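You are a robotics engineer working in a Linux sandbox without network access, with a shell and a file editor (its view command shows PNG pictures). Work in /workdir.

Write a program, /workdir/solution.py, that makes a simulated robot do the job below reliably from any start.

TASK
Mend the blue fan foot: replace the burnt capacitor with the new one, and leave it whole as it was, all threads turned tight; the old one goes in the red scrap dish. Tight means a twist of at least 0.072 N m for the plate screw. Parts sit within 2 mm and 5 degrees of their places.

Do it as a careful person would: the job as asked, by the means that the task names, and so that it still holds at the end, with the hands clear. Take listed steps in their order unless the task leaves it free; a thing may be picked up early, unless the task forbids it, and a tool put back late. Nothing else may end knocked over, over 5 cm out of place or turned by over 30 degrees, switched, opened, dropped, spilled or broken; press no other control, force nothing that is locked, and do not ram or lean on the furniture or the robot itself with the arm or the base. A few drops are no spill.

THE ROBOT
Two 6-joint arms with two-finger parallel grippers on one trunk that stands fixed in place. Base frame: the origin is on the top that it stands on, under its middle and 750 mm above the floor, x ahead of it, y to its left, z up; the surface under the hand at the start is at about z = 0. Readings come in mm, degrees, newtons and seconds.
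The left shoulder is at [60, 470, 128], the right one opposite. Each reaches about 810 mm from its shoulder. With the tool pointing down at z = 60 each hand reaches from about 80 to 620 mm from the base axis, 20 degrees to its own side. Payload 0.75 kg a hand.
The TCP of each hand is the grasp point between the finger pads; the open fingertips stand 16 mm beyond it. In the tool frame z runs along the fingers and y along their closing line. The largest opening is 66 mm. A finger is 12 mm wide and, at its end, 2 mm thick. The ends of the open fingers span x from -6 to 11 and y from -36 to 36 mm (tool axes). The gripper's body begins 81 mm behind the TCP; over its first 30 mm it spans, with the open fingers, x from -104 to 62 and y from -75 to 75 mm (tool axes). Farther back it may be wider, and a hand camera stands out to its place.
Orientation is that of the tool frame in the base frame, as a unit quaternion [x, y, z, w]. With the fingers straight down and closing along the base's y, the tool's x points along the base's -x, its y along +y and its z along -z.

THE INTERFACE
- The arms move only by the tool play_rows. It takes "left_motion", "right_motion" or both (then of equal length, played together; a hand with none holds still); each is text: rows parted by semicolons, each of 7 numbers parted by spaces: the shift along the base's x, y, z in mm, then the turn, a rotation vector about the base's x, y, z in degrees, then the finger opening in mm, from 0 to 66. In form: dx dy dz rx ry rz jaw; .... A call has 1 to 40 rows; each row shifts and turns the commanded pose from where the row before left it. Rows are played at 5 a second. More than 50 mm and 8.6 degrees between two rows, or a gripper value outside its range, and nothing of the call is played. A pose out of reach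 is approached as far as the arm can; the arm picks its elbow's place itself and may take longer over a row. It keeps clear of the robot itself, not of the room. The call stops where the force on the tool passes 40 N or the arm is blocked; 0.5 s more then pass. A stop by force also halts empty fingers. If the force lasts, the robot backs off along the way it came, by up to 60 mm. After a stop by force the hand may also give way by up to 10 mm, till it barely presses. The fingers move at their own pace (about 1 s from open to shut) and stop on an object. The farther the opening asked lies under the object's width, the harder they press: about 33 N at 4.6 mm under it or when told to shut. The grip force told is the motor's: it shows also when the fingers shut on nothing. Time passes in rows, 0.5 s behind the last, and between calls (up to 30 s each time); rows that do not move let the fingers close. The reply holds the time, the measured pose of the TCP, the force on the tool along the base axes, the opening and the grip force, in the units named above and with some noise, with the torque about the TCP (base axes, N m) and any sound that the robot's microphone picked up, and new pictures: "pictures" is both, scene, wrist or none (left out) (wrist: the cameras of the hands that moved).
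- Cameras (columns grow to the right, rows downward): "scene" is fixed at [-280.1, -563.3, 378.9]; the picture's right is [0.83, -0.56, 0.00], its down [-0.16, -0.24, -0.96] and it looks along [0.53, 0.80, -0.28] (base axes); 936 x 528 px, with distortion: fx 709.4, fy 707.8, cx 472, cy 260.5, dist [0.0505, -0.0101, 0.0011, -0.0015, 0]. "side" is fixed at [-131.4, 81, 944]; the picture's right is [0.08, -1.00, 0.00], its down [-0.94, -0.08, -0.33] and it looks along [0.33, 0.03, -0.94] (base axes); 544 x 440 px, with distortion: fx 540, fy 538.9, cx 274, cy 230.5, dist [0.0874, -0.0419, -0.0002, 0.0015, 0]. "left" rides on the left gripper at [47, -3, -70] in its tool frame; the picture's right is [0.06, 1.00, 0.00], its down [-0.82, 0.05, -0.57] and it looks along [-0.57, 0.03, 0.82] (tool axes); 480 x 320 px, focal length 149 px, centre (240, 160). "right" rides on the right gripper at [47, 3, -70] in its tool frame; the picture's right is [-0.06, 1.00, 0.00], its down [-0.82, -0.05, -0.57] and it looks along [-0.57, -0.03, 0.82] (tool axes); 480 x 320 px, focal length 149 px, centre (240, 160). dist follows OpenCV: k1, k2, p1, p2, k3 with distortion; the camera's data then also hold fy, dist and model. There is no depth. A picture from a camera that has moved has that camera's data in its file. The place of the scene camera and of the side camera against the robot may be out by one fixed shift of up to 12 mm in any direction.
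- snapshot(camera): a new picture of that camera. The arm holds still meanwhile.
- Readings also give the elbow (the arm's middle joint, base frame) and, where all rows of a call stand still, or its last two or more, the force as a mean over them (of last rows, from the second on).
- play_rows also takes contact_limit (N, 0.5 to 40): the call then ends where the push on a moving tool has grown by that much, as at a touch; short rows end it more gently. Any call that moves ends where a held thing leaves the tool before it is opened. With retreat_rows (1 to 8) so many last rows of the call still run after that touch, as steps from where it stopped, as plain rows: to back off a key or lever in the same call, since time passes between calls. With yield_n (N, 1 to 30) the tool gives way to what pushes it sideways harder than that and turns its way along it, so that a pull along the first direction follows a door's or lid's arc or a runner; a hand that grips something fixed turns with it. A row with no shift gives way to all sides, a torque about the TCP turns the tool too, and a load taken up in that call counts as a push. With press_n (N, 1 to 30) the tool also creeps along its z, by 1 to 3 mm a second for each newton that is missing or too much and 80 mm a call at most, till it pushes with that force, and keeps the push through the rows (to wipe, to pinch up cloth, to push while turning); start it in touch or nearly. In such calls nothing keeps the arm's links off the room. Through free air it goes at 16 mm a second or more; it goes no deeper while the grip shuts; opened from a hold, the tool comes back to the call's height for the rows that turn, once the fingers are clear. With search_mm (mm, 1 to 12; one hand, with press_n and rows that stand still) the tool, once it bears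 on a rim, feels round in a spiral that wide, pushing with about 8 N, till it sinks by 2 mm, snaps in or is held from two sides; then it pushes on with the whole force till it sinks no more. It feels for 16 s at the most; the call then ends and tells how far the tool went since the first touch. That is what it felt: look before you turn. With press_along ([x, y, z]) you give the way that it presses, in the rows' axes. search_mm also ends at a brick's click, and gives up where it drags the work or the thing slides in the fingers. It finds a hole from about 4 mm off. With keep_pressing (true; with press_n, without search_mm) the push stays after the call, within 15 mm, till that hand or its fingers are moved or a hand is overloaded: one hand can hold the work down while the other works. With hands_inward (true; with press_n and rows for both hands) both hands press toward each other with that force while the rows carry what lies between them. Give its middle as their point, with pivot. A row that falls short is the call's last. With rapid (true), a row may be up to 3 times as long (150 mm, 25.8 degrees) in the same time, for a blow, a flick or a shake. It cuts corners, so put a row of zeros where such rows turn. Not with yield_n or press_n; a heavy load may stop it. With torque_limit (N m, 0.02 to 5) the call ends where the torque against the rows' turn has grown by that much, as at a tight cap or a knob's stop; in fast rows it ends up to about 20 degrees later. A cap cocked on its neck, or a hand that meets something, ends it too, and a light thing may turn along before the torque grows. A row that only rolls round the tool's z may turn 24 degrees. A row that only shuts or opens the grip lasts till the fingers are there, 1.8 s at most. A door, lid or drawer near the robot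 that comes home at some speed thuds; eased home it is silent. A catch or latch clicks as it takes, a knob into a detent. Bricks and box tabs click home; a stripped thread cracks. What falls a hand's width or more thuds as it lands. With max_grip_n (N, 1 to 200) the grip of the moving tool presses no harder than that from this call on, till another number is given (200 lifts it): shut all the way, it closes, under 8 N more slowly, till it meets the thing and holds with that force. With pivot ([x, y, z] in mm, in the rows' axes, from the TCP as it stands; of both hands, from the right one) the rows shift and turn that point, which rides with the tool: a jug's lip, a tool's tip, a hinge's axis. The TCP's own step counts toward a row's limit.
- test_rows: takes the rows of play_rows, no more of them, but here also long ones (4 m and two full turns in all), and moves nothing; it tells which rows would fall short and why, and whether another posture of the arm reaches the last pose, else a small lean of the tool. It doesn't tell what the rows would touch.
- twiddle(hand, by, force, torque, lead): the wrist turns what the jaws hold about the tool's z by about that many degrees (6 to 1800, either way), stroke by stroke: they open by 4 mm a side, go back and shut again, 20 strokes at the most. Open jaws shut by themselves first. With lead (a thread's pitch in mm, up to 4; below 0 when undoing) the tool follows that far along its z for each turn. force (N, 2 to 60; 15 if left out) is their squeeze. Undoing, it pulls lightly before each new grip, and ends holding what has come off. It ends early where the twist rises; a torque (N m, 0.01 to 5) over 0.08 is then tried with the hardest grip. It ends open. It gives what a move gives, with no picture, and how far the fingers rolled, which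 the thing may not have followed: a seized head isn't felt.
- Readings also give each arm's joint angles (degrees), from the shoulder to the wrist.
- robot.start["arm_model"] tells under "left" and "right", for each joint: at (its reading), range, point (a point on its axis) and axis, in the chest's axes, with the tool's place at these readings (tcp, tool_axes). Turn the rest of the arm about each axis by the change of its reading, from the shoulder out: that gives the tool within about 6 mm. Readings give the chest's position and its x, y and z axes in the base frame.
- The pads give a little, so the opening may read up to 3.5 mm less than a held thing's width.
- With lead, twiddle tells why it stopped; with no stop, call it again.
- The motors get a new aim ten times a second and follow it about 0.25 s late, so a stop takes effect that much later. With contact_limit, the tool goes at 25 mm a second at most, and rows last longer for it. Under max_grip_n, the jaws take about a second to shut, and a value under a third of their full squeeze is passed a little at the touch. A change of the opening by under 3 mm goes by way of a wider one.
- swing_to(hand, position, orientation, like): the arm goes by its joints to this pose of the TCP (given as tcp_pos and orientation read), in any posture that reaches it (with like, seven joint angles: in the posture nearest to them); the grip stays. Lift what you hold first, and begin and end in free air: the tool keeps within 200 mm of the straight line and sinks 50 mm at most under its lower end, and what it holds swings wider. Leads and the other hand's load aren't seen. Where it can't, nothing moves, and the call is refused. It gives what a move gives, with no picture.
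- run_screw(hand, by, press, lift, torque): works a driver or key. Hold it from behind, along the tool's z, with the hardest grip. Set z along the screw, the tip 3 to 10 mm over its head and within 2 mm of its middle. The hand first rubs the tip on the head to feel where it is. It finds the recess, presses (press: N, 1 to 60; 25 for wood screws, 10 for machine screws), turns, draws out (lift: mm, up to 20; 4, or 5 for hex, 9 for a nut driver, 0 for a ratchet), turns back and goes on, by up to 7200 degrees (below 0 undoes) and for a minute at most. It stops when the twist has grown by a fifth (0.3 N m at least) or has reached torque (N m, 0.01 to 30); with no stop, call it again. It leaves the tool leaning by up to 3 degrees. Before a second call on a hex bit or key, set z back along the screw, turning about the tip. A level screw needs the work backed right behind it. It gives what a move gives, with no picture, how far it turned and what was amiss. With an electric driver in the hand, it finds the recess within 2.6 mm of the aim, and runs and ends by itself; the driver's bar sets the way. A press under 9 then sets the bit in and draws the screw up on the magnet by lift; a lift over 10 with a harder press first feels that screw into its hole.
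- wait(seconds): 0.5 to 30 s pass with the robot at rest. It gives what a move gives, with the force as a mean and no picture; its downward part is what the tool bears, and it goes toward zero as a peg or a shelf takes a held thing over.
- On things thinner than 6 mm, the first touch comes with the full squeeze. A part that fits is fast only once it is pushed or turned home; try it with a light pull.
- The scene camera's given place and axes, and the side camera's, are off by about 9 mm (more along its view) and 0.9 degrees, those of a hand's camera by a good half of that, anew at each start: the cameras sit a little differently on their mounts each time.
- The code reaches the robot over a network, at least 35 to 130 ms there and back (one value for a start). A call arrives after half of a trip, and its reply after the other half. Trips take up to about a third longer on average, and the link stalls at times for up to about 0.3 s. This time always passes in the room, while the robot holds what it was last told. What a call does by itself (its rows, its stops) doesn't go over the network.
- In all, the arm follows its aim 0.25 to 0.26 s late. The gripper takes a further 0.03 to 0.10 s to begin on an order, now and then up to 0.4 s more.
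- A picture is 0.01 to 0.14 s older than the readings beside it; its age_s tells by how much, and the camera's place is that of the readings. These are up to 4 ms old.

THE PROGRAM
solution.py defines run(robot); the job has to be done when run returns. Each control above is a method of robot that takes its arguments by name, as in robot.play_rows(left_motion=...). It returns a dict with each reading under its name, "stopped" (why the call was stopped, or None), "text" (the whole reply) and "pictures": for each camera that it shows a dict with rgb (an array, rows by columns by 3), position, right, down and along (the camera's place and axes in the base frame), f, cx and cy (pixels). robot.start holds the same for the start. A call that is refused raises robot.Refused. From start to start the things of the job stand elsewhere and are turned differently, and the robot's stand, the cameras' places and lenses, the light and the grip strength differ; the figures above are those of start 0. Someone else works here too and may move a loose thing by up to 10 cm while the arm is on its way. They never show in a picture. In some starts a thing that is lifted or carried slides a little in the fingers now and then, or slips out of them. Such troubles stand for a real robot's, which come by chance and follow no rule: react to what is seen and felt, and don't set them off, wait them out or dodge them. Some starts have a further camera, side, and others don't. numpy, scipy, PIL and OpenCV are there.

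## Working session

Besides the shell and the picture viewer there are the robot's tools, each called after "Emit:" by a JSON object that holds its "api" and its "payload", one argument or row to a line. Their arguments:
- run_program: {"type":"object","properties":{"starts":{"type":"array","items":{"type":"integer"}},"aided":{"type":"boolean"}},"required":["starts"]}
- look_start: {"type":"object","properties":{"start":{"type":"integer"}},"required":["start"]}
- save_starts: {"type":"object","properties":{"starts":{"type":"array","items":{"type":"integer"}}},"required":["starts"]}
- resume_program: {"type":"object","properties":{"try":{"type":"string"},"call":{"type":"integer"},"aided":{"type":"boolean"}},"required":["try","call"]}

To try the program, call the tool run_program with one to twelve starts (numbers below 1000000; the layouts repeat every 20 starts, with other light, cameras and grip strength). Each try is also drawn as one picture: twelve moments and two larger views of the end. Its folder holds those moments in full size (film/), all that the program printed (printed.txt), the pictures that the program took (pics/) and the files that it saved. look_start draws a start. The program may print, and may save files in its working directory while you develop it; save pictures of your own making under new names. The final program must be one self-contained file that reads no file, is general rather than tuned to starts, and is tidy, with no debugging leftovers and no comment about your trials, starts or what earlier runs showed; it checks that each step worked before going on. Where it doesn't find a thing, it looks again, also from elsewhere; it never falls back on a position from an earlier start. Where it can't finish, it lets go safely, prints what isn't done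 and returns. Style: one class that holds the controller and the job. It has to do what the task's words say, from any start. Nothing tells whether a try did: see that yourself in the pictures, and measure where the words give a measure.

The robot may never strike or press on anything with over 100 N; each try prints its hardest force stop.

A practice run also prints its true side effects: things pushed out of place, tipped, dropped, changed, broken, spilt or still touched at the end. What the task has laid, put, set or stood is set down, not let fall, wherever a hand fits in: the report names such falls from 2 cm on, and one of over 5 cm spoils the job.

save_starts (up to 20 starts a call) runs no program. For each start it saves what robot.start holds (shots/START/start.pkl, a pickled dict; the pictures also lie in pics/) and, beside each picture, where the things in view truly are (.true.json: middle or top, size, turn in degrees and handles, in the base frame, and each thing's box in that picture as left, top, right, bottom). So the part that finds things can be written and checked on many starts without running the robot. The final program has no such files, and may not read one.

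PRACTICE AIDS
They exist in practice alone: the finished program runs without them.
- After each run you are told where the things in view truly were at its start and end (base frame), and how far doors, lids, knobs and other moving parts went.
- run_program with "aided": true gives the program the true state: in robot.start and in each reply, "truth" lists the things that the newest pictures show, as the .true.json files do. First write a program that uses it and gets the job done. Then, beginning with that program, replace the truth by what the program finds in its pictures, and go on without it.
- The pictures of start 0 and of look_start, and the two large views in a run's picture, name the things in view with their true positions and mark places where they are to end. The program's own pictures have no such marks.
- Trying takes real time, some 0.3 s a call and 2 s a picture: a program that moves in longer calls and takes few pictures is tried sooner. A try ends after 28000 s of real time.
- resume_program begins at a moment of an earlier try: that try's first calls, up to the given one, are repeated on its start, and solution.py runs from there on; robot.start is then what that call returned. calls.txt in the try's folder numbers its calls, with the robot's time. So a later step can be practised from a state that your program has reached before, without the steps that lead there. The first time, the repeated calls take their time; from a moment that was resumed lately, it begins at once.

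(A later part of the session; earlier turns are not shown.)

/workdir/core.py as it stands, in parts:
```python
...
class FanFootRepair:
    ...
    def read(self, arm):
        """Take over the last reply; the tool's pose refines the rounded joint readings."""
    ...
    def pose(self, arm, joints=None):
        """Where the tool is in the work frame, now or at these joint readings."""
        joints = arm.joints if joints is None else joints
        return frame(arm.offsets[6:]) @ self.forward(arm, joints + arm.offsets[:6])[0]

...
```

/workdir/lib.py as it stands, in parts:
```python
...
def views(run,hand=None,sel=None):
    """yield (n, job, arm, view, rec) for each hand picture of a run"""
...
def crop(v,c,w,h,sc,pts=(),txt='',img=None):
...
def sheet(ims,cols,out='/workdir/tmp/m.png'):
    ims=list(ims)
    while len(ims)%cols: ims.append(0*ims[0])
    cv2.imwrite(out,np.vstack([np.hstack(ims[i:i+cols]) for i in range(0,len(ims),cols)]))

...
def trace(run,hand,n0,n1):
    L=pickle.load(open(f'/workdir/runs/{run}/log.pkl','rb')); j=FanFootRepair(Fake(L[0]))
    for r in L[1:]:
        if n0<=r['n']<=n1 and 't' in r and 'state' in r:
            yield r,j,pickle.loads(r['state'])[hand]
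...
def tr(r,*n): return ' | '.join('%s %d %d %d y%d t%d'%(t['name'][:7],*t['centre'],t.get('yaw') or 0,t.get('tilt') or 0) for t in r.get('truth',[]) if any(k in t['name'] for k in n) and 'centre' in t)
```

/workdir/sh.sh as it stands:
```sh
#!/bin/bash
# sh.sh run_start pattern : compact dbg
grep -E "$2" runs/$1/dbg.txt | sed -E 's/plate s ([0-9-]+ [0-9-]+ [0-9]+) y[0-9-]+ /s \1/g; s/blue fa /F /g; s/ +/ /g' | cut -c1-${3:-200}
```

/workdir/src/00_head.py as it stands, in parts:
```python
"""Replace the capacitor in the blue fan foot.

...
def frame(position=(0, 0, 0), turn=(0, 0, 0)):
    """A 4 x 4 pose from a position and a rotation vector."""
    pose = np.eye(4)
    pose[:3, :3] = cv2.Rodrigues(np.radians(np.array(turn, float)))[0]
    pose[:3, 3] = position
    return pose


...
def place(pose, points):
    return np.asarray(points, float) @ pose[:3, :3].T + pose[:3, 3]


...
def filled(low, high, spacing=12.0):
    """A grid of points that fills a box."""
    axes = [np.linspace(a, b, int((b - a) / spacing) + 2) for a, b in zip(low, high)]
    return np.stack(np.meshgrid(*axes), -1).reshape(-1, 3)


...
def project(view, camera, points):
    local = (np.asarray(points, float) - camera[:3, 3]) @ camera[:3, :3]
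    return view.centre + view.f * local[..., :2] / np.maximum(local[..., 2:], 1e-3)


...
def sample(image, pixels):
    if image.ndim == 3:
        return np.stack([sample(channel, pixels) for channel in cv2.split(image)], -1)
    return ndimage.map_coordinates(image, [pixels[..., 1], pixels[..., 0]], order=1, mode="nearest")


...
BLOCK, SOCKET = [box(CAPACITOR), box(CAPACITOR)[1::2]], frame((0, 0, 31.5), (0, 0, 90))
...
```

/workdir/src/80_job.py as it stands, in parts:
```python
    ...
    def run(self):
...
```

```bash
cd /workdir && for d in runs/038_* runs/037_*; do echo -n "$d "; grep "DONE 5" $d/dbg.txt | grep -oE "plate s [0-9-]+ [0-9-]+ [0-9]+ y[0-9-]+" | awk '{printf "%s/%s ",$5,$6}'; grep " rim " $d/dbg.txt | cut -c1-90|head -1; done; cat tmp/strokes.py; cat tmp/sz.py
```

```text
runs/038_start322 52/y-163 52/y180 52/y166 52/y-168 #184 rim 0.54371035 [-12.44  -0.89  57.90] [ 1.20 -5.10 -1.30] blue fa 187 -43 30 y-89 t0
runs/038_start325 52/y-161 52/y-16 52/y-165 52/y172 #185 rim 0.32406825 [-2.94  0.85 58.43] [ 4.70 -6.70 -2.50] blue fa 185 -46 34 y-88 t3
runs/038_start326 52/y179 52/y-146 52/y-160 52/y-170 #180 rim 0.5417231 [-14.38   0.83  56.39] [ 1.50 -5.00 -3.20] blue fa 186 -46 30 y-89 t0
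runs/038_start327 52/y-163 52/y-156 52/y-169 52/y-142 #188 rim 0.5186926 [-15.06  -2.46  62.28] [ 0.20 -3.00 -1.90] blue fa 186 -40 30 y-89 t0
runs/038_start328 52/y-149 52/y-176 52/y156 52/y-150 #185 rim 0.587035 [-14.93   0.03  61.70] [ 2.20 -6.30 -1.10] blue fa 187 -39 30 y-89 t0
runs/038_start329 52/y-111 52/y-165 52/y-175 52/y152 #182 rim 0.26358595 [-10.65  -2.23  63.79] [ 0.30 -0.80 -2.10] blue fa 186 -46 30 y-89 t0
runs/038_start330 52/y-158 52/y63 52/y-171 52/y-159 #183 rim 0.45449397 [-18.96  -2.75  60.74] [ 1.60 -4.30 -3.70] blue fa 186 -46 30 y-89 t0
runs/038_start331 52/y-162 52/y144 52/y155 52/y-166 #203 rim 0.48466524 [-13.20  -2.45  62.95] [ 1.10 -2.80 -1.70] blue fa 187 -42 30 y-89 t0
runs/038_start332 52/y-162 52/y-160 52/y-162 52/y-169 #186 rim 0.5207337 [-13.76  -1.63  61.16] [ 0.90 -3.90 -2.20] blue fa 187 -44 30 y-90 t0
runs/038_start333 52/y-173 52/y-166 52/y-146 52/y-173 #193 rim 0.524926 [-14.85  -1.41  59.98] [ 1.70 -4.70 -1.50] blue fa 185 -40 30 y-88 t0
runs/038_start334 52/y176 52/y-152 52/y-164 52/y-169 #190 rim 0.54296035 [-15.85  -2.22  60.66] [ 1.60 -4.20 -1.50] blue fa 187 -40 30 y-89 t0
runs/038_start339 52/y-157 52/y64 52/y179 52/y152 #182 rim 0.3053875 [-3.95  0.13 61.26] [ 5.10 -7.20 -2.80] blue fa 187 -42 33 y-88 t2
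runs/037_start265 52/y37 52/y53 52/y101 52/y-25 #183 rim 0.4833697 [-12.76  -1.68  62.09] [ 1.70 -5.00 -1.50] blue fa 185 -22 30 y-89 t0
runs/037_start273 52/y69 52/y58 52/y47 52/y23 #192 rim 0.557408 [-11.77  -0.57  61.31] [ 2.50 -3.70 -0.60] blue fa 186 -30 30 y-88 t0
runs/037_start280 52/y62 52/y29 52/y-35 52/y-10 #186 rim 0.5614849 [-12.47   0.71  59.04] [ 1.90 -4.50 -0.70] blue fa 188 -37 30 y-89 t0
runs/037_start284 52/y29 52/y32 52/y5 52/y-2 #189 rim 0.4000179 [-9.54 -1.12 60.68] [ 1.40 -2.90 -1.20] blue fa 186 -36 30 y-90 t0
runs/037_start285 52/y27 52/y46 52/y9 52/y-9 #203 rim 0.5913175 [-12.13  -2.37  61.21] [ 1.40 -2.70 -1.90] blue fa 187 -17 30 y-89 t0
runs/037_start288 52/y34 52/y35 52/y31 52/y-11 #189 rim 0.49911466 [-11.35  -0.27  57.96] [ 1.50 -4.60 -1.00] blue fa 185 -34 30 y-89 t0
runs/037_start293 runs/037_start302 52/y37 52/y91 52/y2 52/y15 #187 rim 0.57243276 [-14.60  -2.45  60.19] [ 1.20 -3.00 -1.40] blue fa 185 -35 30 y-90 t0
runs/037_start304 52/y29 52/y33 52/y7 52/y71 #183 rim 0.5685329 [-11.78  -0.60  59.40] [ 2.40 -5.60 -2.70] blue fa 187 -34 30 y-89 t0
runs/037_start305 52/y63 52/y117 52/y-6 52/y38 #185 rim 0.48963258 [-14.82  -1.81  59.87] [ 1.40 -4.70 -1.00] blue fa 185 -25 30 y-89 t0
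runs/037_start308 52/y21 52/y37 52/y13 52/y-42 #193 rim 0.54713714 [-12.72  -2.80  60.72] [ 1.30 -4.30 -1.90] blue fa 185 -31 30 y-90 t0
runs/037_start313 52/y53 52/y73 52/y-83 52/y19 #195 rim 0.40223798 [-13.14  -3.12  61.09] [ 0.90 -4.40 -2.40] blue fa 184 -31 30 y-90 t0
from lib import *
import sys
for run in sorted(glob.glob('runs/%s_*'%sys.argv[1])):
    L=pickle.load(open(f'{run}/log.pkl','rb')); out=[]; prev=None; last=None
    for r in L[1:]:
        if 't' not in r or 'state' not in r: continue
        S=[t for t in r.get('truth',[]) if t['name'].startswith('plate s')]
        k=r['call'][1]
        for h in('left','right'):
            if len(k.get(h+'_motion','').split(';'))>=36 and prev and 'torque_limit' not in k:
                p=np.array(r[h+'_tcp_pos'])[:2]
                f=lambda S:min(S,key=lambda t:np.linalg.norm(np.array(t['centre'][:2])-p))
                a,b=f(prev[0]),f(S)
                if last is None or np.linalg.norm(last-p)>30: out.append('\n   '+h[0])
                last=p; out.append('%d/%d'%((b['yaw']-a['yaw'])%360,b['centre'][2])+('' if abs(r[h+'_opening']-7.9)<1 else '(o%.1f)'%r[h+'_opening'])); dt=r['t']-prev[1]
        prev=S,r['t']
    print(run,'%.1f'%dt,*out)
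from lib import *
for run in sys.argv[1:]:
    L=pickle.load(open(f'runs/{run}/log.pkl','rb')); out=[]; prev=None; last=None; j=FanFootRepair(Fake(L[0]))
    for r in L[1:]:
        if 't' not in r or 'state' not in r: continue
        S=[t for t in r.get('truth',[]) if t['name'].startswith('plate s')]
        k=r['call'][1]; st=pickle.loads(r['state'])
        for h in('left','right'):
            if len(k.get(h+'_motion','').split(';'))>=36 and prev and k.get('rapid'):
                p=np.array(r[h+'_tcp_pos'])[:2]
                f=lambda S:min(S,key=lambda t:np.linalg.norm(np.array(t['centre'][:2])-p)) if S else {'centre':[0,0,0]}
                def e(s):
                    P=j.pose(s[h]); sc=SCREWS[np.argmin(np.linalg.norm(SCREWS[:,:2]-P[:2,3],axis=1))]
                    return '%.0f,%.0f,%.1f F%.0f M%.0f'%(*place(np.linalg.inv(P),sc+[0,0,52])[:2],P[2,3]-66,s[h].force[2],100*s[h].moment[2])
                if last is None or np.linalg.norm(last-p)>30: out.append('\n '+h[0]+' '+e(prev[1]))
                last=p; out.append('| %s %d'%(e(st),f(S)['centre'][2])+('' if abs(r[h+'_opening']-7.9)<1 else '(o%.1f)'%r[h+'_opening']))
        prev=S,st
    print(run,*out)
```

```bash
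cd /workdir && ./py tmp/strokes.py 038 | awk '/runs/{c=0} {c++; if(c<=5) print}' | cut -c1-150; ./py tmp/sz.py 038_start325 038_start339 038_start330 037_start293| cut -c1-230 | awk '/start/{c=0} {c++; if(c<=5) print}'
```

```text
runs/038_start322 9.8 
   r 8/48 4/49 1/49 14/50 12/51 13/52 203/52 
   r 13/48 17/49 13/49 11/50 15/51 14/53 197/52 
   l 16/48 20/49 15/49 16/50 14/51 17/52 188/53 
   l 14/48 11/49 17/49 12/50 22/51 17/52 175/52 
runs/038_start325 9.4 
   r 10/48 13/49 13/49 14/50 14/51 15/53 207/52 
   r 4/48 8/49 15/49 9/50 9/52 10/54 205/52 
   l 18/48 16/49 18/49 15/50 18/51 14/52 187/52 
   l 16/48 16/49 13/49 26/50 13/51 6/52 343/52
runs/038_start326 10.0 
   r 12/48 15/49 15/49 12/50 16/51 18/52 201/52 
   r 13/48 16/49 15/49 10/50 16/51 11/52 197/52 
   l 13/48 15/49 16/49 16/50 14/51 15/52 180/52 
   l 19/48 17/49 17/49 15/50 14/51 17/52 204/52 
runs/038_start327 10.0 
   r 14/48 12/49 15/49 15/50 16/51 12/52 198/52 
   r 14/48 14/49 14/49 14/50 10/51 12/52 228/52 
   l 14/48 15/49 17/49 24/50 17/51 13/52 184/52 
   l 16/48 15/49 17/49 16/50 15/51 17/52 198/52 
runs/038_start328 9.5 
   r 343/48 4/49 12/49 10/50 13/51 16/52 208/52 
   r 14/48 15/49 14/49 14/50 17/51 13/53 212/52 
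   l 15/48 18/49 18/49 16/50 16/51 13/52 202/52 
   l 15/48 16/49 16/49 16/50 17/51 14/52 178/52 
runs/038_start329 9.4 
   r 8/48 14/49 16/49 14/50 14/51 14/52 195/52 
   r 9/48 5/49 0/50 4/50 8/51 14/53 199/52 
   l 18/48 17/49 28/49 23/50 17/51 34/52 199/52 
   l 16/48 16/49 16/49 16/50 17/51 16/52 187/52 
runs/038_start330 9.4 
   r 11/48 14/49 17/49 12/50 15/51 17/52 192/52 
   r 13/48 16/49 15/49 15/50 17/52 15/52 198/52 
   l 19/48 18/49 17/50 16/50 18/51 13/52 190/52 
   l 18/48 14/49 16/49 17/50 22/51 359/52 67/52 
runs/038_start331 9.6 
   r 8/48 0/49 0/49 7/50 10/51 18/52 202/52 
   r 14/48 15/49 15/49 15/50 13/51 13/52 198/52 
   l 17/48 19/49 18/49 16/50 17/51 15/52 183/52 
   l 14/48 14/49 13/49 17/50 15/51 23/52 311/52(o0.0) 186/52 
runs/038_start332 9.4 
   r 10/48 13/49 11/49 9/50 16/51 14/52 216/52 
   r 9/48 5/49 17/49 14/50 17/51 15/52 202/52 
   l 11/48 17/49 15/49 17/50 14/51 17/52 196/52 
   l 13/48 15/49 16/49 16/50 19/51 18/52 193/52 
runs/038_start333 9.4 
   r 11/48 10/49 16/49 9/50 16/51 15/53 224/52 
   r 12/48 13/49 14/49 13/50 15/51 13/53 194/52 
   l 16/48 17/49 16/49 14/50 19/51 15/52 179/52 
   l 7/48 16/49 14/49 18/50 15/51 19/52 194/52 
runs/038_start334 9.8 
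   r 15/48 16/49 14/49 14/50 15/51 15/53 195/52 
   r 4/48 15/49 13/49 13/50 15/51 16/52 203/52 
   l 13/48 15/49 13/49 16/50 22/51 12/52 172/52 
   l 17/48 16/49 16/49 22/50 16/51 13/52 197/52
runs/038_start339 9.8 
   r 14/48 14/49 15/49 15/50 11/51 12/52 195/52 
   r 8/48 10/49 12/49 10/50 3/51 356/52 203/52 
   l 17/48 17/49 15/49 15/50 17/51 16/52 192/52 
   l 15/48 15/49 17/49 19/50 16/51 12/52 59/52
038_start325 
 r 3,-1,-1.0 F6 M-2 | 5,-1,-0.4 F4 M-10 48 | 1,0,-0.6 F1 M-10 49 | 1,1,-0.5 F2 M-7 49 | 1,0,-0.6 F-1 M-8 50 | 0,1,-0.6 F2 M-3 51 | -0,1,0.3 F-0 M-8 53 | 0,1,0.5 F-0 M-7 52 
 r 3,-0,-0.8 F8 M1 | 5,-2,-0.3 F6 M-8 48 | 2,-1,-0.4 F1 M-8 49 | 0,-1,-0.3 F1 M-4 49 | 1,-1,-0.2 F4 M-5 50 | 0,-1,0.2 F0 M-10 52 | 0,-0,1.8 F1 M-4 54 | -0,0,0.8 F3 M-8 52 
 l 3,0,-0.8 F5 M-1 | 2,-1,-1.1 F3 M-5 48 | 2,-1,-1.1 F4 M-5 49 | 1,-1,-0.5 F2 M-7 49 | 1,-1,-0.0 F3 M-1 50 | 2,-1,0.4 F4 M-8 51 | 1,-1,-0.2 F3 M-3 52 | 0,-1,-0.5 F2 M-3 52 
 l 4,0,-0.6 F4 M1 | 0,-0,-0.2 F6 M-2 48 | 0,-0,-0.3 F5 M-3 49 | -2,1,0.1 F0 M-5 49 | -2,1,0.4 F4 M-4 50 | -2,1,0.1 F2 M-4 51 | -2,1,0.4 F2 M-6 52 | 2,1,-0.3 F1 M-9 52
038_start339 
 r 5,0,-1.0 F5 M-4 | 1,-1,-0.8 F3 M-3 48 | 1,-1,-0.9 F6 M-4 49 | 0,-1,-0.8 F2 M-9 49 | -1,-1,-0.7 F1 M-5 50 | -1,-1,-0.6 F-0 M-4 51 | 0,-1,0.2 F0 M-2 52 | -1,-1,0.4 F-0 M-1 52 
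 r 4,-0,-0.3 F2 M1 | 2,2,0.1 F4 M-8 48 | 2,2,0.1 F3 M-7 49 | 2,2,0.0 F3 M-7 49 | 2,2,0.1 F4 M-4 50 | 2,2,0.1 F2 M-8 51 | 2,2,0.0 F1 M-4 52 | 2,3,-0.1 F0 M-9 52 
 l 3,-0,-0.1 F4 M-1 | 0,-1,-0.5 F5 M-5 48 | 0,-1,-0.5 F5 M-10 49 | 0,-1,-0.5 F2 M-8 49 | 2,-2,-0.3 F5 M-2 50 | 1,-2,1.6 F3 M-6 51 | 1,-2,1.2 F3 M-5 52 | 0,-2,-0.2 F1 M-3 52 
 l 2,1,0.2 F6 M-1 | -1,1,-0.2 F5 M-3 48 | 2,0,0.1 F5 M-8 49 | 2,1,-0.1 F6 M-5 49 | -2,1,-0.2 F4 M-3 50 | -1,1,-0.2 F6 M-8 51 | -1,1,-0.4 F4 M-4 52 | 4,0,-0.6 F3 M-5 52
038_start330 
 r 4,-0,-0.4 F4 M5 | 3,-2,-0.2 F2 M-5 48 | 3,-2,-0.1 F2 M-12 49 | 3,-2,-0.1 F0 M-4 49 | 2,-2,-0.1 F1 M-6 50 | 2,-2,-0.1 F1 M-9 51 | 1,-3,-0.4 F0 M-7 52 | 0,-3,-0.3 F-1 M-5 52 
 r 3,-0,-0.0 F4 M-2 | 3,-1,-1.1 F5 M-6 48 | 3,-1,-0.9 F4 M-6 49 | 4,-1,-0.9 F5 M-11 49 | 1,-1,-1.0 F4 M-9 50 | 1,-1,-0.6 F0 M-10 52 | -0,-1,-0.7 F-0 M-5 52 | -0,-1,0.4 F0 M-5 52 
 l 2,-0,-0.7 F5 M-4 | 1,-1,-0.9 F5 M1 48 | 0,-1,-0.7 F2 M0 49 | -0,-1,-0.7 F0 M-3 50 | -1,-1,-0.1 F0 M-7 50 | 0,-1,-0.1 F3 M-4 51 | 0,-1,-0.3 F1 M-2 52 | 1,-1,-0.6 F1 M-2 52 
 l 5,0,-0.1 F3 M4 | 2,-1,-0.3 F6 M-1 48 | -2,1,-0.3 F3 M-6 49 | 0,1,-0.4 F2 M-5 49 | -1,1,-0.6 F3 M-6 50 | -1,1,0.4 F3 M-2 51 | -1,1,-0.0 F2 M-2 52 | 3,1,-0.8 F4 M-12 52 | 3,0,-0.8 F2 M9 51 | 3,1,-0.8 F3 M6 50 | 2,-0,-0.7 F1 M6 49
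037_start293 
 r 3,-0,-0.6 F2 M1 | -0,1,-0.7 F2 M-4 48 | 0,1,-0.7 F3 M-6 49 | -1,1,-0.7 F3 M-7 49 | 1,0,-0.8 F0 M-6 50 | 1,0,-0.8 F0 M-10 51 | 0,0,0.0 F-1 M-8 53 | 2,1,1.5 F0 M-9 54 | 3,1,1.3 F0 M-3 54(o0.0)
```

```bash
cd /workdir && cat > tmp/x.py <<'E'
from lib import *
for run,a,b in(('038_start325',160,190),('038_start339',157,187)):
    print(run); last=''
    for r,j,arm in trace(run,'left',a,b):
        s=tr(r,'bottom','plate s','blue fan').replace('plate s ','')
        if s!=last: print(r['n'],r['call'][0][:5],j.pose(arm)[:3,3],arm.force,arm.opening,s)
        last=s
E
./py tmp/x.py | cut -c1-250
```

```text
038_start325
160 play_ [55.39 53.33 66.43] [ 1.30 -8.30  1.60] 7.8 bottom  187 -45 55 y-89 t0 | 130 7 52 y-161 t0 | 240 11 52 y1 t1 | 133 -102 52 y-165 t0 | 243 -99 52 y171 t0 | blue fa 187 -46 30 y-88 t0
161 play_ [56.67 56.86 65.74] [ 1.20 -3.10  1.00] 8.1 bottom  187 -45 55 y-88 t0 | 130 7 52 y-161 t0 | 240 11 52 y-16 t0 | 133 -102 52 y-165 t0 | 243 -99 52 y172 t0 | blue fa 187 -46 30 y-88 t0
178 play_ [ 0.22 -2.10 65.36] [ 1.90 -5.40 -0.10] 13.6 bottom  186 -45 55 y-88 t0 | 130 8 52 y-161 t0 | 240 11 52 y-16 t0 | 133 -102 52 y-165 t0 | 243 -99 52 y172 t0 | blue fa 187 -46 30 y-88 t0
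179 play_ [ 0.24 -1.92 65.56] [ 2.00 -1.90 -4.00] 13.6 bottom  186 -45 55 y-88 t0 | 130 8 52 y-161 t0 | 240 11 52 y-16 t0 | 133 -102 52 y-165 t0 | 243 -99 52 y171 t0 | blue fa 187 -46 30 y-88 t0
180 play_ [-0.08 -2.07 69.00] [ 1.00 -0.90 -5.00] 13.6 bottom  186 -45 58 y-88 t0 | 130 8 52 y-161 t0 | 240 11 52 y-16 t0 | 133 -102 52 y-165 t0 | 243 -99 52 y171 t0 | blue fa 186 -46 30 y-89 t0
181 play_ [-0.69 -1.91 71.47] [-0.60 -0.40 -5.80] 13.6 bottom  185 -45 61 y-88 t0 | 129 8 54 y-161 t0 | 239 11 54 y-16 t1 | 132 -102 53 y-165 t0 | 242 -99 54 y171 t1 | blue fa 186 -46 31 y-89 t1
182 play_ [-1.78 -1.72 75.82] [-0.70  2.40 -6.20] 13.6 bottom  184 -45 65 y-89 t1 | 128 8 58 y-162 t1 | 238 11 58 y-16 t3 | 131 -102 57 y-165 t1 | 240 -99 58 y171 t3 | blue fa 185 -46 34 y-89 t3
183 play_ [-1.68 -1.86 77.02] [-1.80  3.40 -4.60] 13.6 bottom  184 -45 66 y-89 t1 | 128 8 60 y-162 t1 | 238 10 59 y-16 t3 | 131 -102 59 y-165 t1 | 240 -99 58 y171 t1 | blue fa 185 -46 34 y-89 t3
184 play_ [-3.01 -2.67 76.39] [ 4.70 -6.70 -2.50] 13.6 bottom  183 -45 66 y-88 t1 | 127 7 59 y-161 t1 | 237 11 59 y-16 t3 | 130 -102 58 y-165 t1 | 240 -99 59 y172 t3 | blue fa 185 -46 34 y-88 t3
186 play_ [-9.67 -1.88 93.62] [ 1.30 -1.60 -6.20] 13.6 bottom  177 -44 83 y-89 t1 | 121 9 76 y-162 t1 | 231 11 77 y-17 t11 | 123 -101 75 y-166 t1 | 234 -99 77 y154 t8 | blue fa 183 -46 45 y-89 t11
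188 play_ [-92.24 220.09 105.10] [ 3.50 -7.30  0.80] 13.6 bottom  89 175 95 y-89 t7 | 33 226 80 y-162 t7 | 142 229 82 y-14 t7 | 36 117 93 y-165 t7 | 146 120 99 y157 t9 | blue fa 95 164 56 y-87 t16
190 play_ [-95.52 225.45  68.26] [ 0.10  9.10 31.40] 13.6 bottom  85 180 58 y-89 t0 | 28 235 51 y-171 t0 | 138 237 51 y-4 t0 | 31 125 51 y-164 t0 | 140 127 51 y153 t0 | blue fa 92 167 30 y-87 t0
038_start339
157 play_ [55.70 54.36 65.61] [ 2.00 -7.80  3.90] 7.8 bottom  188 -42 55 y-90 t0 | 133 12 52 y-157 t0 | 243 14 52 y5 t0 | 134 -98 52 y179 t0 | 244 -96 52 y152 t0 | blue fa 189 -42 30 y-89 t0
158 play_ [56.50 58.68 65.41] [ 0.20 -3.20  3.40] 8.1 bottom  189 -41 55 y-89 t0 | 133 12 52 y-157 t0 | 243 14 52 y64 t0 | 135 -98 52 y179 t0 | 245 -96 52 y152 t0 | blue fa 189 -42 30 y-89 t0
174 play_ [-0.37 -2.82 68.61] [ 0.80 -0.20  2.30] 13.8 bottom  188 -41 55 y-89 t0 | 133 12 52 y-157 t0 | 243 14 52 y64 t0 | 135 -98 52 y179 t0 | 245 -96 52 y152 t0 | blue fa 189 -42 30 y-89 t0
175 play_ [-0.47 -2.64 68.72] [ 0.10  3.40 -2.40] 13.8 bottom  188 -41 55 y-89 t0 | 133 12 52 y-157 t0 | 243 14 52 y64 t0 | 135 -97 52 y179 t0 | 245 -96 52 y152 t0 | blue fa 189 -42 30 y-89 t0
176 play_ [-0.28 -2.73 71.72] [-0.40  3.80 -2.50] 13.8 bottom  188 -41 58 y-89 t0 | 133 12 52 y-157 t0 | 243 14 52 y64 t0 | 135 -97 52 y179 t0 | 245 -96 52 y152 t0 | blue fa 189 -42 30 y-89 t0
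177 play_ [-0.48 -2.81 74.01] [-1.50  5.60 -4.30] 13.8 bottom  188 -41 60 y-89 t1 | 133 12 53 y-157 t1 | 243 14 52 y64 t0 | 135 -97 52 y179 t1 | 244 -96 52 y152 t0 | blue fa 189 -42 30 y-89 t0
178 play_ [-0.78 -2.54 74.82] [-0.60  4.30 -4.20] 13.8 bottom  188 -41 61 y-89 t1 | 132 13 54 y-157 t1 | 242 14 53 y64 t1 | 134 -97 54 y179 t1 | 244 -96 53 y152 t1 | blue fa 189 -42 31 y-89 t1
179 play_ [-1.09 -3.39 77.62] [-1.10  5.20 -3.10] 13.8 bottom  188 -41 64 y-89 t1 | 132 12 57 y-157 t1 | 242 14 56 y64 t1 | 134 -98 57 y179 t1 | 244 -96 55 y152 t1 | blue fa 188 -42 32 y-89 t1
180 play_ [-1.20 -3.68 81.50] [-1.60  4.90 -4.80] 13.8 bottom  187 -42 68 y-89 t1 | 132 12 61 y-157 t1 | 241 13 59 y64 t2 | 134 -98 61 y179 t1 | 243 -97 59 y152 t1 | blue fa 188 -42 34 y-89 t3
181 play_ [-4.00 -3.44 79.20] [ 5.10 -7.20 -2.80] 13.8 bottom  185 -41 65 y-89 t0 | 129 11 58 y-157 t0 | 240 14 57 y64 t2 | 131 -98 58 y179 t0 | 242 -96 57 y152 t1 | blue fa 187 -42 33 y-88 t2
183 play_ [-7.23 -2.77 91.00] [ 1.50 -2.40 -5.20] 13.8 bottom  181 -40 77 y-89 t1 | 126 13 70 y-157 t1 | 236 15 69 y64 t8 | 128 -97 70 y179 t1 | 238 -95 70 y155 t3 | blue fa 186 -42 41 y-89 t8
185 play_ [-96.85 228.82 102.74] [ 0.70 -1.10 -1.80] 13.8 bottom  88 180 97 y-92 t72 | 66 128 12 y-29 t76 | 144 191 42 y79 t72 | 109 179 12 y-79 t76 | 98 256 4 y-90 t76 | blue fa 121 -23 54 y-103 t15
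187 play_ [-94.60 221.33  60.88] [-0.20 -0.40 -0.40] 13.8 bottom  90 168 52 y-88 t27 | 66 128 12 y-29 t76 | 144 216 20 y86 t27 | 109 179 12 y-79 t76 | 98 256 4 y-90 t76 | blue fa 121 -23 54 y-103 t15
```

```bash
cd /workdir && ./py tmp/sz.py $(cd runs; ls -d 038_* 037_*) | cut -c1-200 | awk '/start/{c=0; n=$1} {c++; if(c==5) print substr(n,10),$0}' | sed 's/ M[-0-9]*//g'
```

```text
265  l 3,-0,-0.3 F6 | 6,-1,0.2 F9 48 | 6,-2,-0.0 F8 49 | 6,-1,-0.0 F9 49 | 3,-1,-0.1 F8 50 | 3,-2,0.1 F5 51 | 4,-2,-0.0 F5 52 | 2,-1,-0.2 F4 52 | 1,-2,-0.4 F0 52 | 3,0
273  l 3,0,-0.7 F5 | -0,0,-0.2 F5 48 | -1,0,-0.3 F4 49 | -2,0,-0.3 F2 49 | -1,0,-0.3 F4 50 | -1,0,-0.1 F2 51 | -1,0,0.7 F2 52 | -1,-0,1.0 F-0 52 | -1,-0,0.4 F2 52 | 4,-1,
280  l 3,0,-0.8 F6 | 3,-0,-0.4 F7 48 | 2,-0,-0.4 F3 49 | -1,2,-0.1 F4 49 | -1,2,0.3 F2 50 | -2,2,0.2 F3 51 | 0,2,0.3 F2 52 | 0,2,1.0 F2 52 | -1,2,-0.1 F2 52 | 4,1,-0.4 F
284  l 2,-1,-1.0 F7 | 5,-3,-0.9 F5 48 | 4,-3,-1.0 F6 49 | 1,-3,0.0 F6 49 | 1,-3,0.1 F6 50 | 1,-2,-0.0 F3 51 | 0,-2,1.4 F4 52 | 1,-2,0.7 F3 52 | 1,-2,0.8 F4 52 | 4,1,-1
285  l 3,-1,-0.6 F6 | 3,-1,-0.1 F8 48 | 2,-1,-0.0 F8 49 | 2,-1,-0.3 F6 49 | 0,-1,-0.1 F5 50 | 0,-2,0.2 F4 51 | 2,-1,-0.5 F3 52 | -0,-1,-0.3 F2 52 | 1,-1,0.5 F4 52 | 4,1
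288  l 2,-2,-0.9 F6 | 5,-3,-0.3 F8 48 | 2,-3,-0.3 F6 49 | 2,-3,-0.2 F5 49 | 2,-3,2.4 F5 50 | 1,-3,0.8 F4 51 | 2,-1,0.8 F4 52 | 2,-2,1.1 F4 52 | 1,-2,1.4 F2 52 | 3,1,-0.
302  l 3,-2,-0.7 F5 | 5,-2,-0.2 F9 48 | 3,-1,-0.1 F10 49 | 4,-1,0.0 F8 49 | 2,-1,-0.3 F7 50 | 0,-1,-0.1 F6 51 | -0,-1,-0.2 F3 52 | -1,-1,-0.4 F1 52 | 1,-1,0.3 F4 52
304  l 3,-1,-0.3 F5 | -2,1,-0.7 F3 48 | -1,1,-0.6 F0 49 | -2,1,-0.6 F3 49 | -2,1,-0.6 F3 50 | -2,1,-0.5 F1 51 | -1,1,0.1 F-1 52 | -2,1,0.1 F3 52 | -1,1,0.8 F3 52 | 5,1,-
305  l 4,-0,-0.6 F1 | 3,0,-0.1 F5 48 | 2,0,-0.2 F8 49 | 2,1,1.2 F6 49 | 0,0,1.0 F6 50 | 0,1,0.5 F6 51 | 1,1,0.4 F4 52 | 1,1,1.0 F3 52 | 2,1,0.3 F3 52 | 3,0,-0.5 F5 5
308  l 3,-0,-0.8 F0 | 1,-0,-0.4 F7 48 | 1,-0,1.0 F5 49 | 2,-0,1.3 F4 49 | 1,-0,1.0 F5 50 | 1,-0,0.7 F5 51 | 1,-0,1.0 F3 52 | 1,0,1.2 F4 52 | 0,0,0.8 F2 52
313  l 4,-0,-0.7 F5 | 2,-0,-0.4 F7 48 | 0,0,-0.3 F5 49 | -1,0,-0.3 F3 49 | -2,1,0.7 F4 50 | -2,1,0.2 F3 51 | -1,0,0.8 F2 52 | -1,0,0.3 F3 52 | -0,0,0.8 F0 52 | 3,1,-0.5 F
322  l 3,1,-0.5 F6 | 1,0,-0.4 F7 48 | 1,1,-0.2 F4 49 | -1,0,-0.4 F3 49 | -2,1,-0.4 F1 50 | -0,1,-0.2 F3 51 | -1,1,-0.3 F3 52 | 1,1,-0.3 F1 52 | 4,1,-0.7 F2 51 | 4,2,-0.6 F
325  l 4,0,-0.6 F4 | 0,-0,-0.2 F6 48 | 0,-0,-0.3 F5 49 | -2,1,0.1 F0 49 | -2,1,0.4 F4 50 | -2,1,0.1 F2 51 | -2,1,0.4 F2 52 | 2,1,-0.3 F1 52
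326  l 3,-1,-1.0 F5 | 3,-1,-0.5 F6 48 | 4,-2,-0.4 F6 49 | 0,-1,0.1 F3 49 | 0,-1,-0.4 F4 50 | 0,-1,0.6 F0 51 | 1,-0,1.1 F5 52 | 2,-0,0.9 F4 52 | 4,1,-0.9 F1 51 | 3,1,-1.0
327  l 3,-0,-0.8 F4 | 3,-2,-1.0 F7 48 | 2,-2,-1.0 F5 49 | 1,-2,-1.2 F4 49 | 2,-2,0.9 F2 50 | 0,-2,0.4 F4 51 | 0,-2,0.2 F2 52 | 0,-2,0.4 F2 52 | 1,1,-1.3 F3 51 | 2,1,-1.2 
328  l 3,0,-0.1 F5 | 0,-0,-0.6 F7 48 | 1,-0,-0.5 F4 49 | -0,0,-0.4 F4 49 | -1,0,1.0 F3 50 | -1,1,0.5 F3 51 | 0,1,0.6 F4 52 | 1,1,-0.7 F3 52 | 2,-0,-0.7 F4 51 | -0,-1,-0.8
329  l 3,-1,-0.4 F5 | 6,-3,-1.0 F8 48 | 3,-2,-0.2 F7 49 | 5,-3,0.6 F7 49 | 4,-3,1.1 F5 50 | 4,-2,1.3 F6 51 | 3,-2,-0.1 F6 52 | 1,-2,-0.9 F3 52 | 4,0,-1.1 F-0 51 | 5,0,-1
330  l 5,0,-0.1 F3 | 2,-1,-0.3 F6 48 | -2,1,-0.3 F3 49 | 0,1,-0.4 F2 49 | -1,1,-0.6 F3 50 | -1,1,0.4 F3 51 | -1,1,-0.0 F2 52 | 3,1,-0.8 F4 52 | 3,0,-0.8 F2 51 | 3,1,-0.8
331  l 4,-0,-1.2 F3 | 2,-1,-0.9 F6 48 | 1,-0,-0.7 F3 49 | -1,0,-0.7 F4 49 | -2,1,-0.5 F3 50 | -1,1,-0.5 F2 51 | 0,1,-0.4 F3 52 | -7,-1,0.9 F0 52(o0.0) | 0,-0,-1.2 F7 52 | 
332  l 4,-1,0.0 F3 | -0,-1,-0.6 F1 48 | -0,-1,-0.6 F3 49 | -1,-1,-0.1 F4 49 | -0,-1,0.2 F6 50 | 0,-1,-0.7 F2 51 | -1,-1,0.3 F3 52 | 2,-0,-0.1 F2 52 | 0,1,-0.9 F3 51 | -0,
333  l 2,0,-0.7 F7 | 2,-0,-0.4 F7 48 | 1,-0,-0.4 F6 49 | 1,-1,0.6 F4 49 | 1,-1,0.0 F5 50 | 1,-1,0.7 F6 51 | 1,-1,-0.5 F2 52 | -1,-1,0.1 F-1 52 | 3,-1,-0.3 F1 51 | 3,-1,-
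334  l 3,0,-0.1 F6 | 3,-0,-0.8 F7 48 | 0,-0,-0.6 F5 49 | -2,0,-0.7 F3 49 | -2,-0,-0.6 F3 50 | -2,-0,-0.6 F3 51 | -2,0,0.2 F3 52 | 3,-0,-0.3 F5 52
339  l 2,1,0.2 F6 | -1,1,-0.2 F5 48 | 2,0,0.1 F5 49 | 2,1,-0.1 F6 49 | -2,1,-0.2 F4 50 | -1,1,-0.2 F6 51 | -1,1,-0.4 F4 52 | 4,0,-0.6 F3 52
```

```bash
cd /workdir && ./sh.sh 038_start334 "scout|spot|fit |plan|FAIL" 150 | head -30; ./sh.sh 038_start332 "scout|spot|fit |plan|FAIL|load|peck|above" 150 | head -60
```

```text
#248 scout 0.0 False
#250 scout 0.0 False
#253 scout 0.0 False
#255 scout 0.8 [219.30 -13.18 12.50 0.00 0.00 54.00]
#257 scout 0.0 False
#259 scout 0.0 False
#261 scout 0.0 False
#263 scout 0.0 False
#266 scout 0.0 False
#268 scout 0.0 False
#270 scout 0.0 False
#272 scout 0.0 False
#272 FAIL 8 pick_capacitor:1152 < fit_new_capacitor:1156 RuntimeError: the new capacitor isn't found
#279 scout 0.0 False
#281 scout 0.0 False
#284 scout 0.0 False
#286 scout 0.0 False
#288 scout 0.0 False
#290 scout 0.0 False
#292 scout 0.0 False
#294 scout 0.0 False
#297 scout 0.0 False
#299 scout 0.0 False
#301 scout 0.0 False
#303 scout 0.0 False
#303 FAIL 8 pick_capacitor:1152 < fit_new_capacitor:1156 RuntimeError: the new capacitor isn't found
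#310 scout 0.0 False
#312 scout 0.0 False
#315 scout 0.0 False
#317 scout 0.5 [218.24 -13.42 12.50 0.00 0.00 171.00]
#188 load 0.72 [ 0.76 0.01 0.01 0.02 -0.59 -0.03]
#190 load 0.77 [-0.42 0.04 0.14 -0.03 0.21 0.01]
#243 scout 2.8 [ -1.32 147.18 20.50 0.00 0.00 81.00]
#245 spot 5.6 [ -2.82 147.18 20.50 0.00 0.00 90.00]
 fit 0.82 [ -2.78 146.71 19.90 0.00 0.00 90.40] new cap 183 103 21 y89 t0
plan left 15.0 [ 0.00 -0.00 0.00]
#247 spot 5.4 [ -4.28 146.71 20.50 0.00 0.00 90.00]
 fit 0.92 [ -3.40 147.28 19.62 -0.01 0.01 89.55] new cap 183 103 21 y89 t0
#249 spot 4.7 [ -3.40 145.78 20.50 0.00 0.00 90.00]
 fit 0.83 [ -3.94 147.40 19.03 -0.03 0.02 89.58] new cap 183 103 21 y89 t0
#263 load 0.86 [-0.11 -0.02 0.38 -0.00 -0.48 -0.00]
above [ 0.49 -0.15 45.04] new cap 188 -45 47 y92 t1 | F 187 -43 30 y-89 t0
peck 27.1 [-0.52 1.55 29.65] new cap 187 -43 33 y91 t6 | F 187 -44 30 y-89 t0
#289 load 0.75 [-1.02 0.02 0.65 -0.00 0.34 0.01]
above [-0.12 -0.06 45.05] new cap 187 -46 45 y92 t4 | F 187 -44 30 y-89 t0
peck 29.6 [ 0.23 -1.14 32.74] new cap 188 -47 34 y92 t9 | F 187 -44 30 y-89 t0
#313 load 0.72 [-0.25 0.00 0.39 -0.00 0.14 0.01]
above [ 2.30 0.25 44.69] new cap 190 -47 46 y91 t9 | F 187 -44 30 y-89 t0
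peck 26.1 [ 0.52 -0.30 32.06] new cap 188 -47 34 y91 t9 | F 187 -44 30 y-89 t0
#337 load 0.48 [ 2.69 0.01 -0.42 0.00 0.04 0.00]
above [-1.90 -0.34 44.72] new cap 186 -47 44 y91 t8 | F 187 -44 30 y-89 t0
peck 28.2 [-1.12 -0.64 34.71] new cap 187 -48 34 y92 t9 | F 187 -44 30 y-89 t0
#362 load 0.69 [ 0.72 0.01 0.61 -0.00 0.04 0.00]
above [-0.07 1.88 43.79] new cap 187 -45 43 y92 t8 | F 187 -44 30 y-89 t0
peck 29.1 [ 0.21 0.56 34.05] new cap 188 -46 34 y92 t9 | F 187 -44 30 y-89 t0
#387 load 0.72 [-0.18 -0.00 0.90 -0.00 0.15 0.01]
above [ 0.44 -1.06 43.15] new cap 188 -48 43 y91 t8 | F 187 -45 30 y-89 t0
peck 28.8 [-0.07 -1.62 33.22] new cap 188 -48 34 y91 t9 | F 187 -45 30 y-89 t0
#420 FAIL 8 fit_new_capacitor:1180 RuntimeError: the new capacitor doesn't snap into its socket
#428 scout 3.0 [ -2.00 143.50 20.50 0.00 0.00 90.00]
#430 spot 5.2 [ -3.50 143.50 20.50 0.00 0.00 90.00]
 fit 0.80 [ -2.73 143.11 19.93 0.00 -0.00 89.90] new cap 181 99 21 y91 t0
plan left 15.0 [ 0.00 -0.00 0.00]
#432 spot 5.3 [ -2.73 143.11 20.50 0.00 0.00 90.00]
 fit 0.90 [ -2.93 143.74 19.67 -0.01 0.01 90.43] new cap 181 99 21 y91 t0
#434 spot 5.0 [ -2.93 142.24 20.50 0.00 0.00 90.00]
 fit 0.92 [ -3.35 143.95 19.05 -0.03 0.02 90.11] new cap 181 99 21 y91 t0
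#448 load 0.47 [ 0.82 0.01 -0.28 0.00 -0.28 0.01]
above [ 0.24 0.23 44.55] new cap 187 -45 43 y91 t1 | F 187 -45 30 y-89 t0
peck 13.1 [-0.23 0.21 33.64] new cap 187 -45 32 y91 t0 | F 187 -45 30 y-89 t0
#490 load 0.79 [-0.95 0.05 -0.01 -0.06 0.95 0.04]
#492 load 0.78 [ 1.81 0.02 -0.31 0.00 -0.46 -0.03]
```

```bash
cd /workdir && cat > tmp/x.py <<'E'
from lib import *
ims=[]
for n,j,a,v,r in views('038_start334',sel=(248,250,255,259)):
    P=frame((148,127,12.5),(0,0,-44))
    # true place in the work frame
    P=frame(turn=(0,0,-2))@P
    print(n,j.pose(a)[:3,3],tr(r,'new cap','blue fan'))
    ims.append(crop(v,(240,160),480,320,1.5,[project(v,v.camera,place(P,BLOCK[1]))],n))
sheet(ims,2)
E
./py tmp/x.py
```

```text
248 [ 40.87 130.09 252.59] new cap 334 88 13 y-44 t0 | blue fa 186 -39 30 y-88 t0
250 [111.34  30.06 165.99] new cap 334 88 13 y-44 t0 | blue fa 186 -39 30 y-88 t0
255 [ 97.89 -59.90 166.92] new cap 334 88 13 y-44 t0 | blue fa 186 -39 30 y-88 t0
259 [ 60.08 232.68 253.98] new cap 334 88 13 y-44 t0 | blue fa 186 -39 30 y-88 t0
```

View /workdir/tmp/m.png

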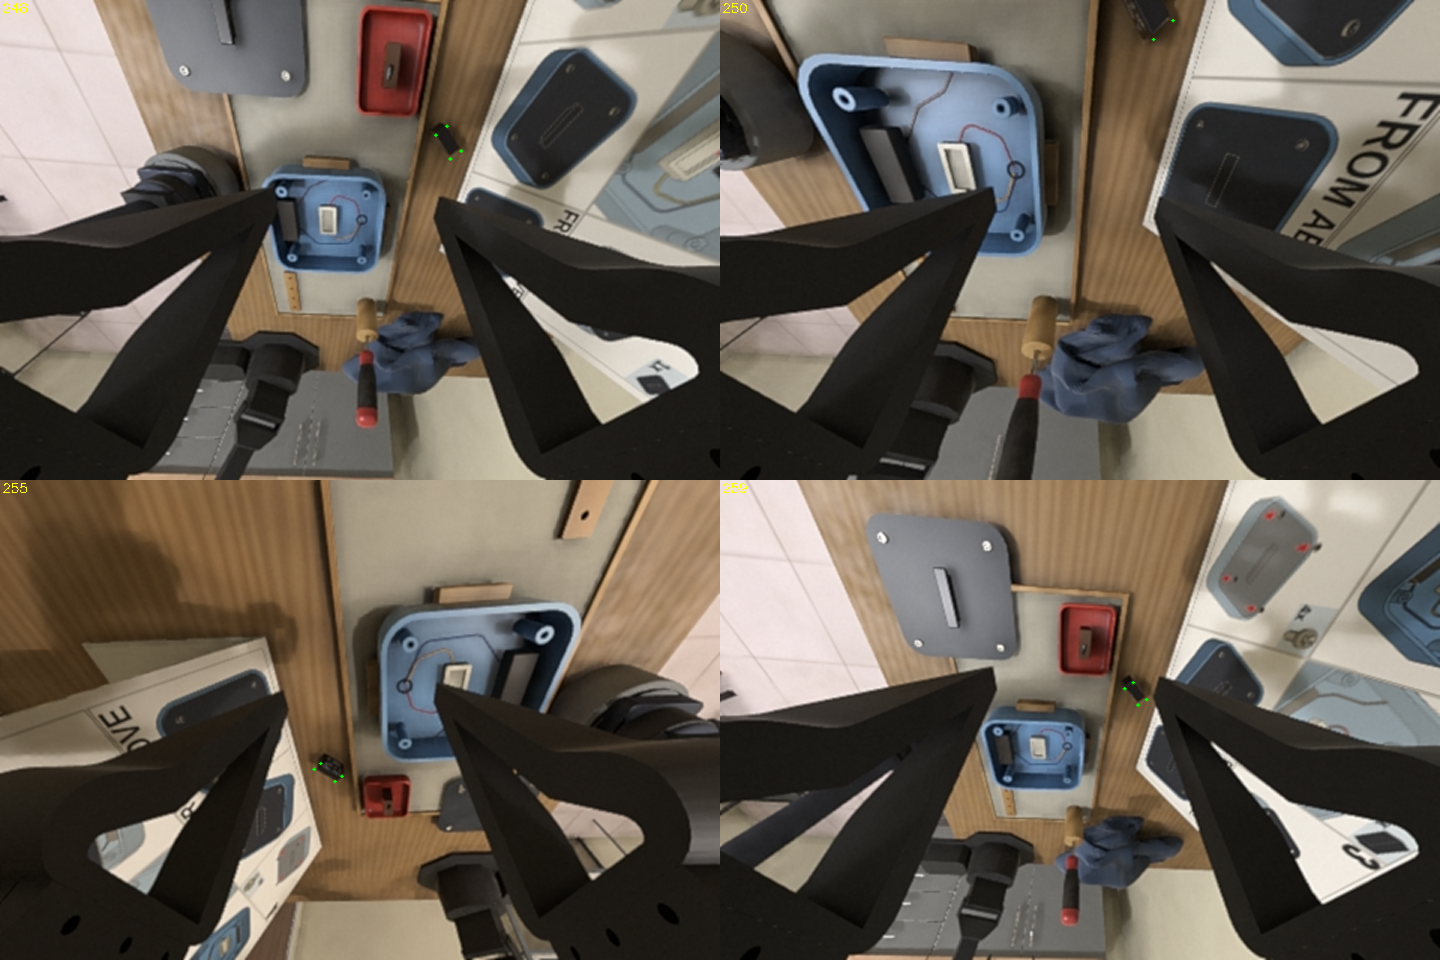

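```bash
cd /workdir && ls runs | sed 's/_.*//' | uniq -c | tail -22 | tr '\n' ' '; nproc; cat > tmp/capset.py <<'E'
from lib import *
from multiprocessing import Pool
def work(run):
    out=[]
    try:
        L=pickle.load(open(f'runs/{run}/log.pkl','rb'))
    except Exception: return out
    T={}; known={}
    for r in L:
        for t in r.get('truth',[]):
            if 'centre' in t: known[t['name']]=t
        T[r.get('n')]=dict(known)
    try:
      for n,j,a,v,r in views(run):
        k=T[n]
        if 'new capacitor' not in k or 'blue fan foot' not in k or a.load is not None or not a.offsets.any(): continue
        c,f=k['new capacitor'],k['blue fan foot']
        W=np.linalg.inv(frame((*f['centre'][:2],0),(0,0,f['yaw']+90)))
        P=W@frame(c['centre'],(0,0,c['yaw']))
        if np.abs(P[:2,3]).max()<60 or v.opening<60: continue
        px=project(v,v.camera,place(P,BLOCK[0]))
        if not (px.min()>3 and (px.max(0)<[476,316]).all()): continue
        vis=sample(v.free,px).mean()
        if vis<0.7: continue
        out.append(dict(run=run,n=n,P=P,v=SimpleNamespace(**{q:getattr(v,q) for q in('f','centre','camera','rgb','opening')},colour=v.colour.astype(np.float16),free=v.free.astype(np.uint8)),plate=j.plate,holder=j.holder,dish=j.dish,tool=j.pose(a),vis=vis,arm=a.name))
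    except Exception as e: print(run,repr(e)[:80])
    return out
runs=[os.path.basename(r) for r in sorted(glob.glob('runs/*')) if int(os.path.basename(r)[:3])>=28]
with Pool(4) as p: A=sum(p.map(work,runs),[])
pickle.dump(A,open('tmp/capset.pkl','wb'))
print(len(A),len({a['run'][4:] for a in A}))
E
time ./py tmp/capset.py; ls -la tmp/capset.pkl
```

```text
      1 017       1 018       4 019       3 020       1 021       1 022       1 023       1 024       1 025       1 026       1 027       8 028       1 029       1 030       6 031       5 032       8 033      12 034      12 035      12 036      12 037      12 038 2
-rw-r--r-- 1 agent agent 1727371149 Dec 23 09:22 tmp/capset.pklbash:  9784 Killed                     ./py tmp/capset.py

real	2m15.476s
user	1m51.401s
sys	0m39.204s
```

```bash
cd /workdir && rm tmp/capset.pkl; free -g | head -2; df -h . | tail -1; python3 - <<'E'
s=open('tmp/capset.py').read()
s=s.replace("        if vis<0.7: continue\n","""        if vis<0.7 or np.linalg.norm(j.pose(a)[:2,3]-P[:2,3])>150: continue
        if any(np.linalg.norm(o['tool'][:3,3]-j.pose(a)[:3,3])<25 for o in out): continue
""").replace("colour=v.colour.astype(np.float16)","colour=np.uint8(np.clip(v.colour+.5,0,255))").replace("'rgb',","").replace("Pool(4)","Pool(2)")
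open('tmp/capset.py','w').write(s)
E
time ./py tmp/capset.py; ls -la tmp/capset.pkl
```

```text
               total        used        free      shared  buff/cache   available
Mem:               3           0           3           0           0           3
/dev/vda        252G  8.2G   73G  11% /
374 72
-rw-r--r-- 1 agent agent 230140656 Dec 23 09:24 tmp/capset.pkl
real	1m6.147s
user	1m56.485s
sys	0m4.107s
```

```bash
cd /workdir && cat >> lib.py <<'E'
def capset():
    A=pickle.load(open('/workdir/tmp/capset.pkl','rb'))
    for a in A:
        v=SimpleNamespace(**a['v'].__dict__); v.rgb=v.colour; v.colour=np.float32(v.colour); v.free=np.float32(v.free); v.light=v.colour@np.float32([.299,.587,.114])
        yield SimpleNamespace(**{**a,'v':v})
E
cat > tmp/x.py <<'E'
from lib import *
ims=[];seen=set()
for a in capset():
    d=np.linalg.norm(a.v.camera[:3,3]-a.P[:3,3])
    if a.run[4:] in seen or d<150: continue
    seen.add(a.run[4:]); v=a.v
    top=sample(v.colour,project(v,v.camera,place(a.P,filled((-12,-3,12.5),(12,3,12.5),3)))); c=np.median(top,0)
    ims.append(crop(v,project(v,v.camera,a.P[:3,3]),56,56,2.5,[],'%s %d %d %d'%(a.run[9:],*c),img=v.colour[...,::-1]*1.4))
sheet(ims,10)
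E
./py tmp/x.py
```

```text
(no output)
```

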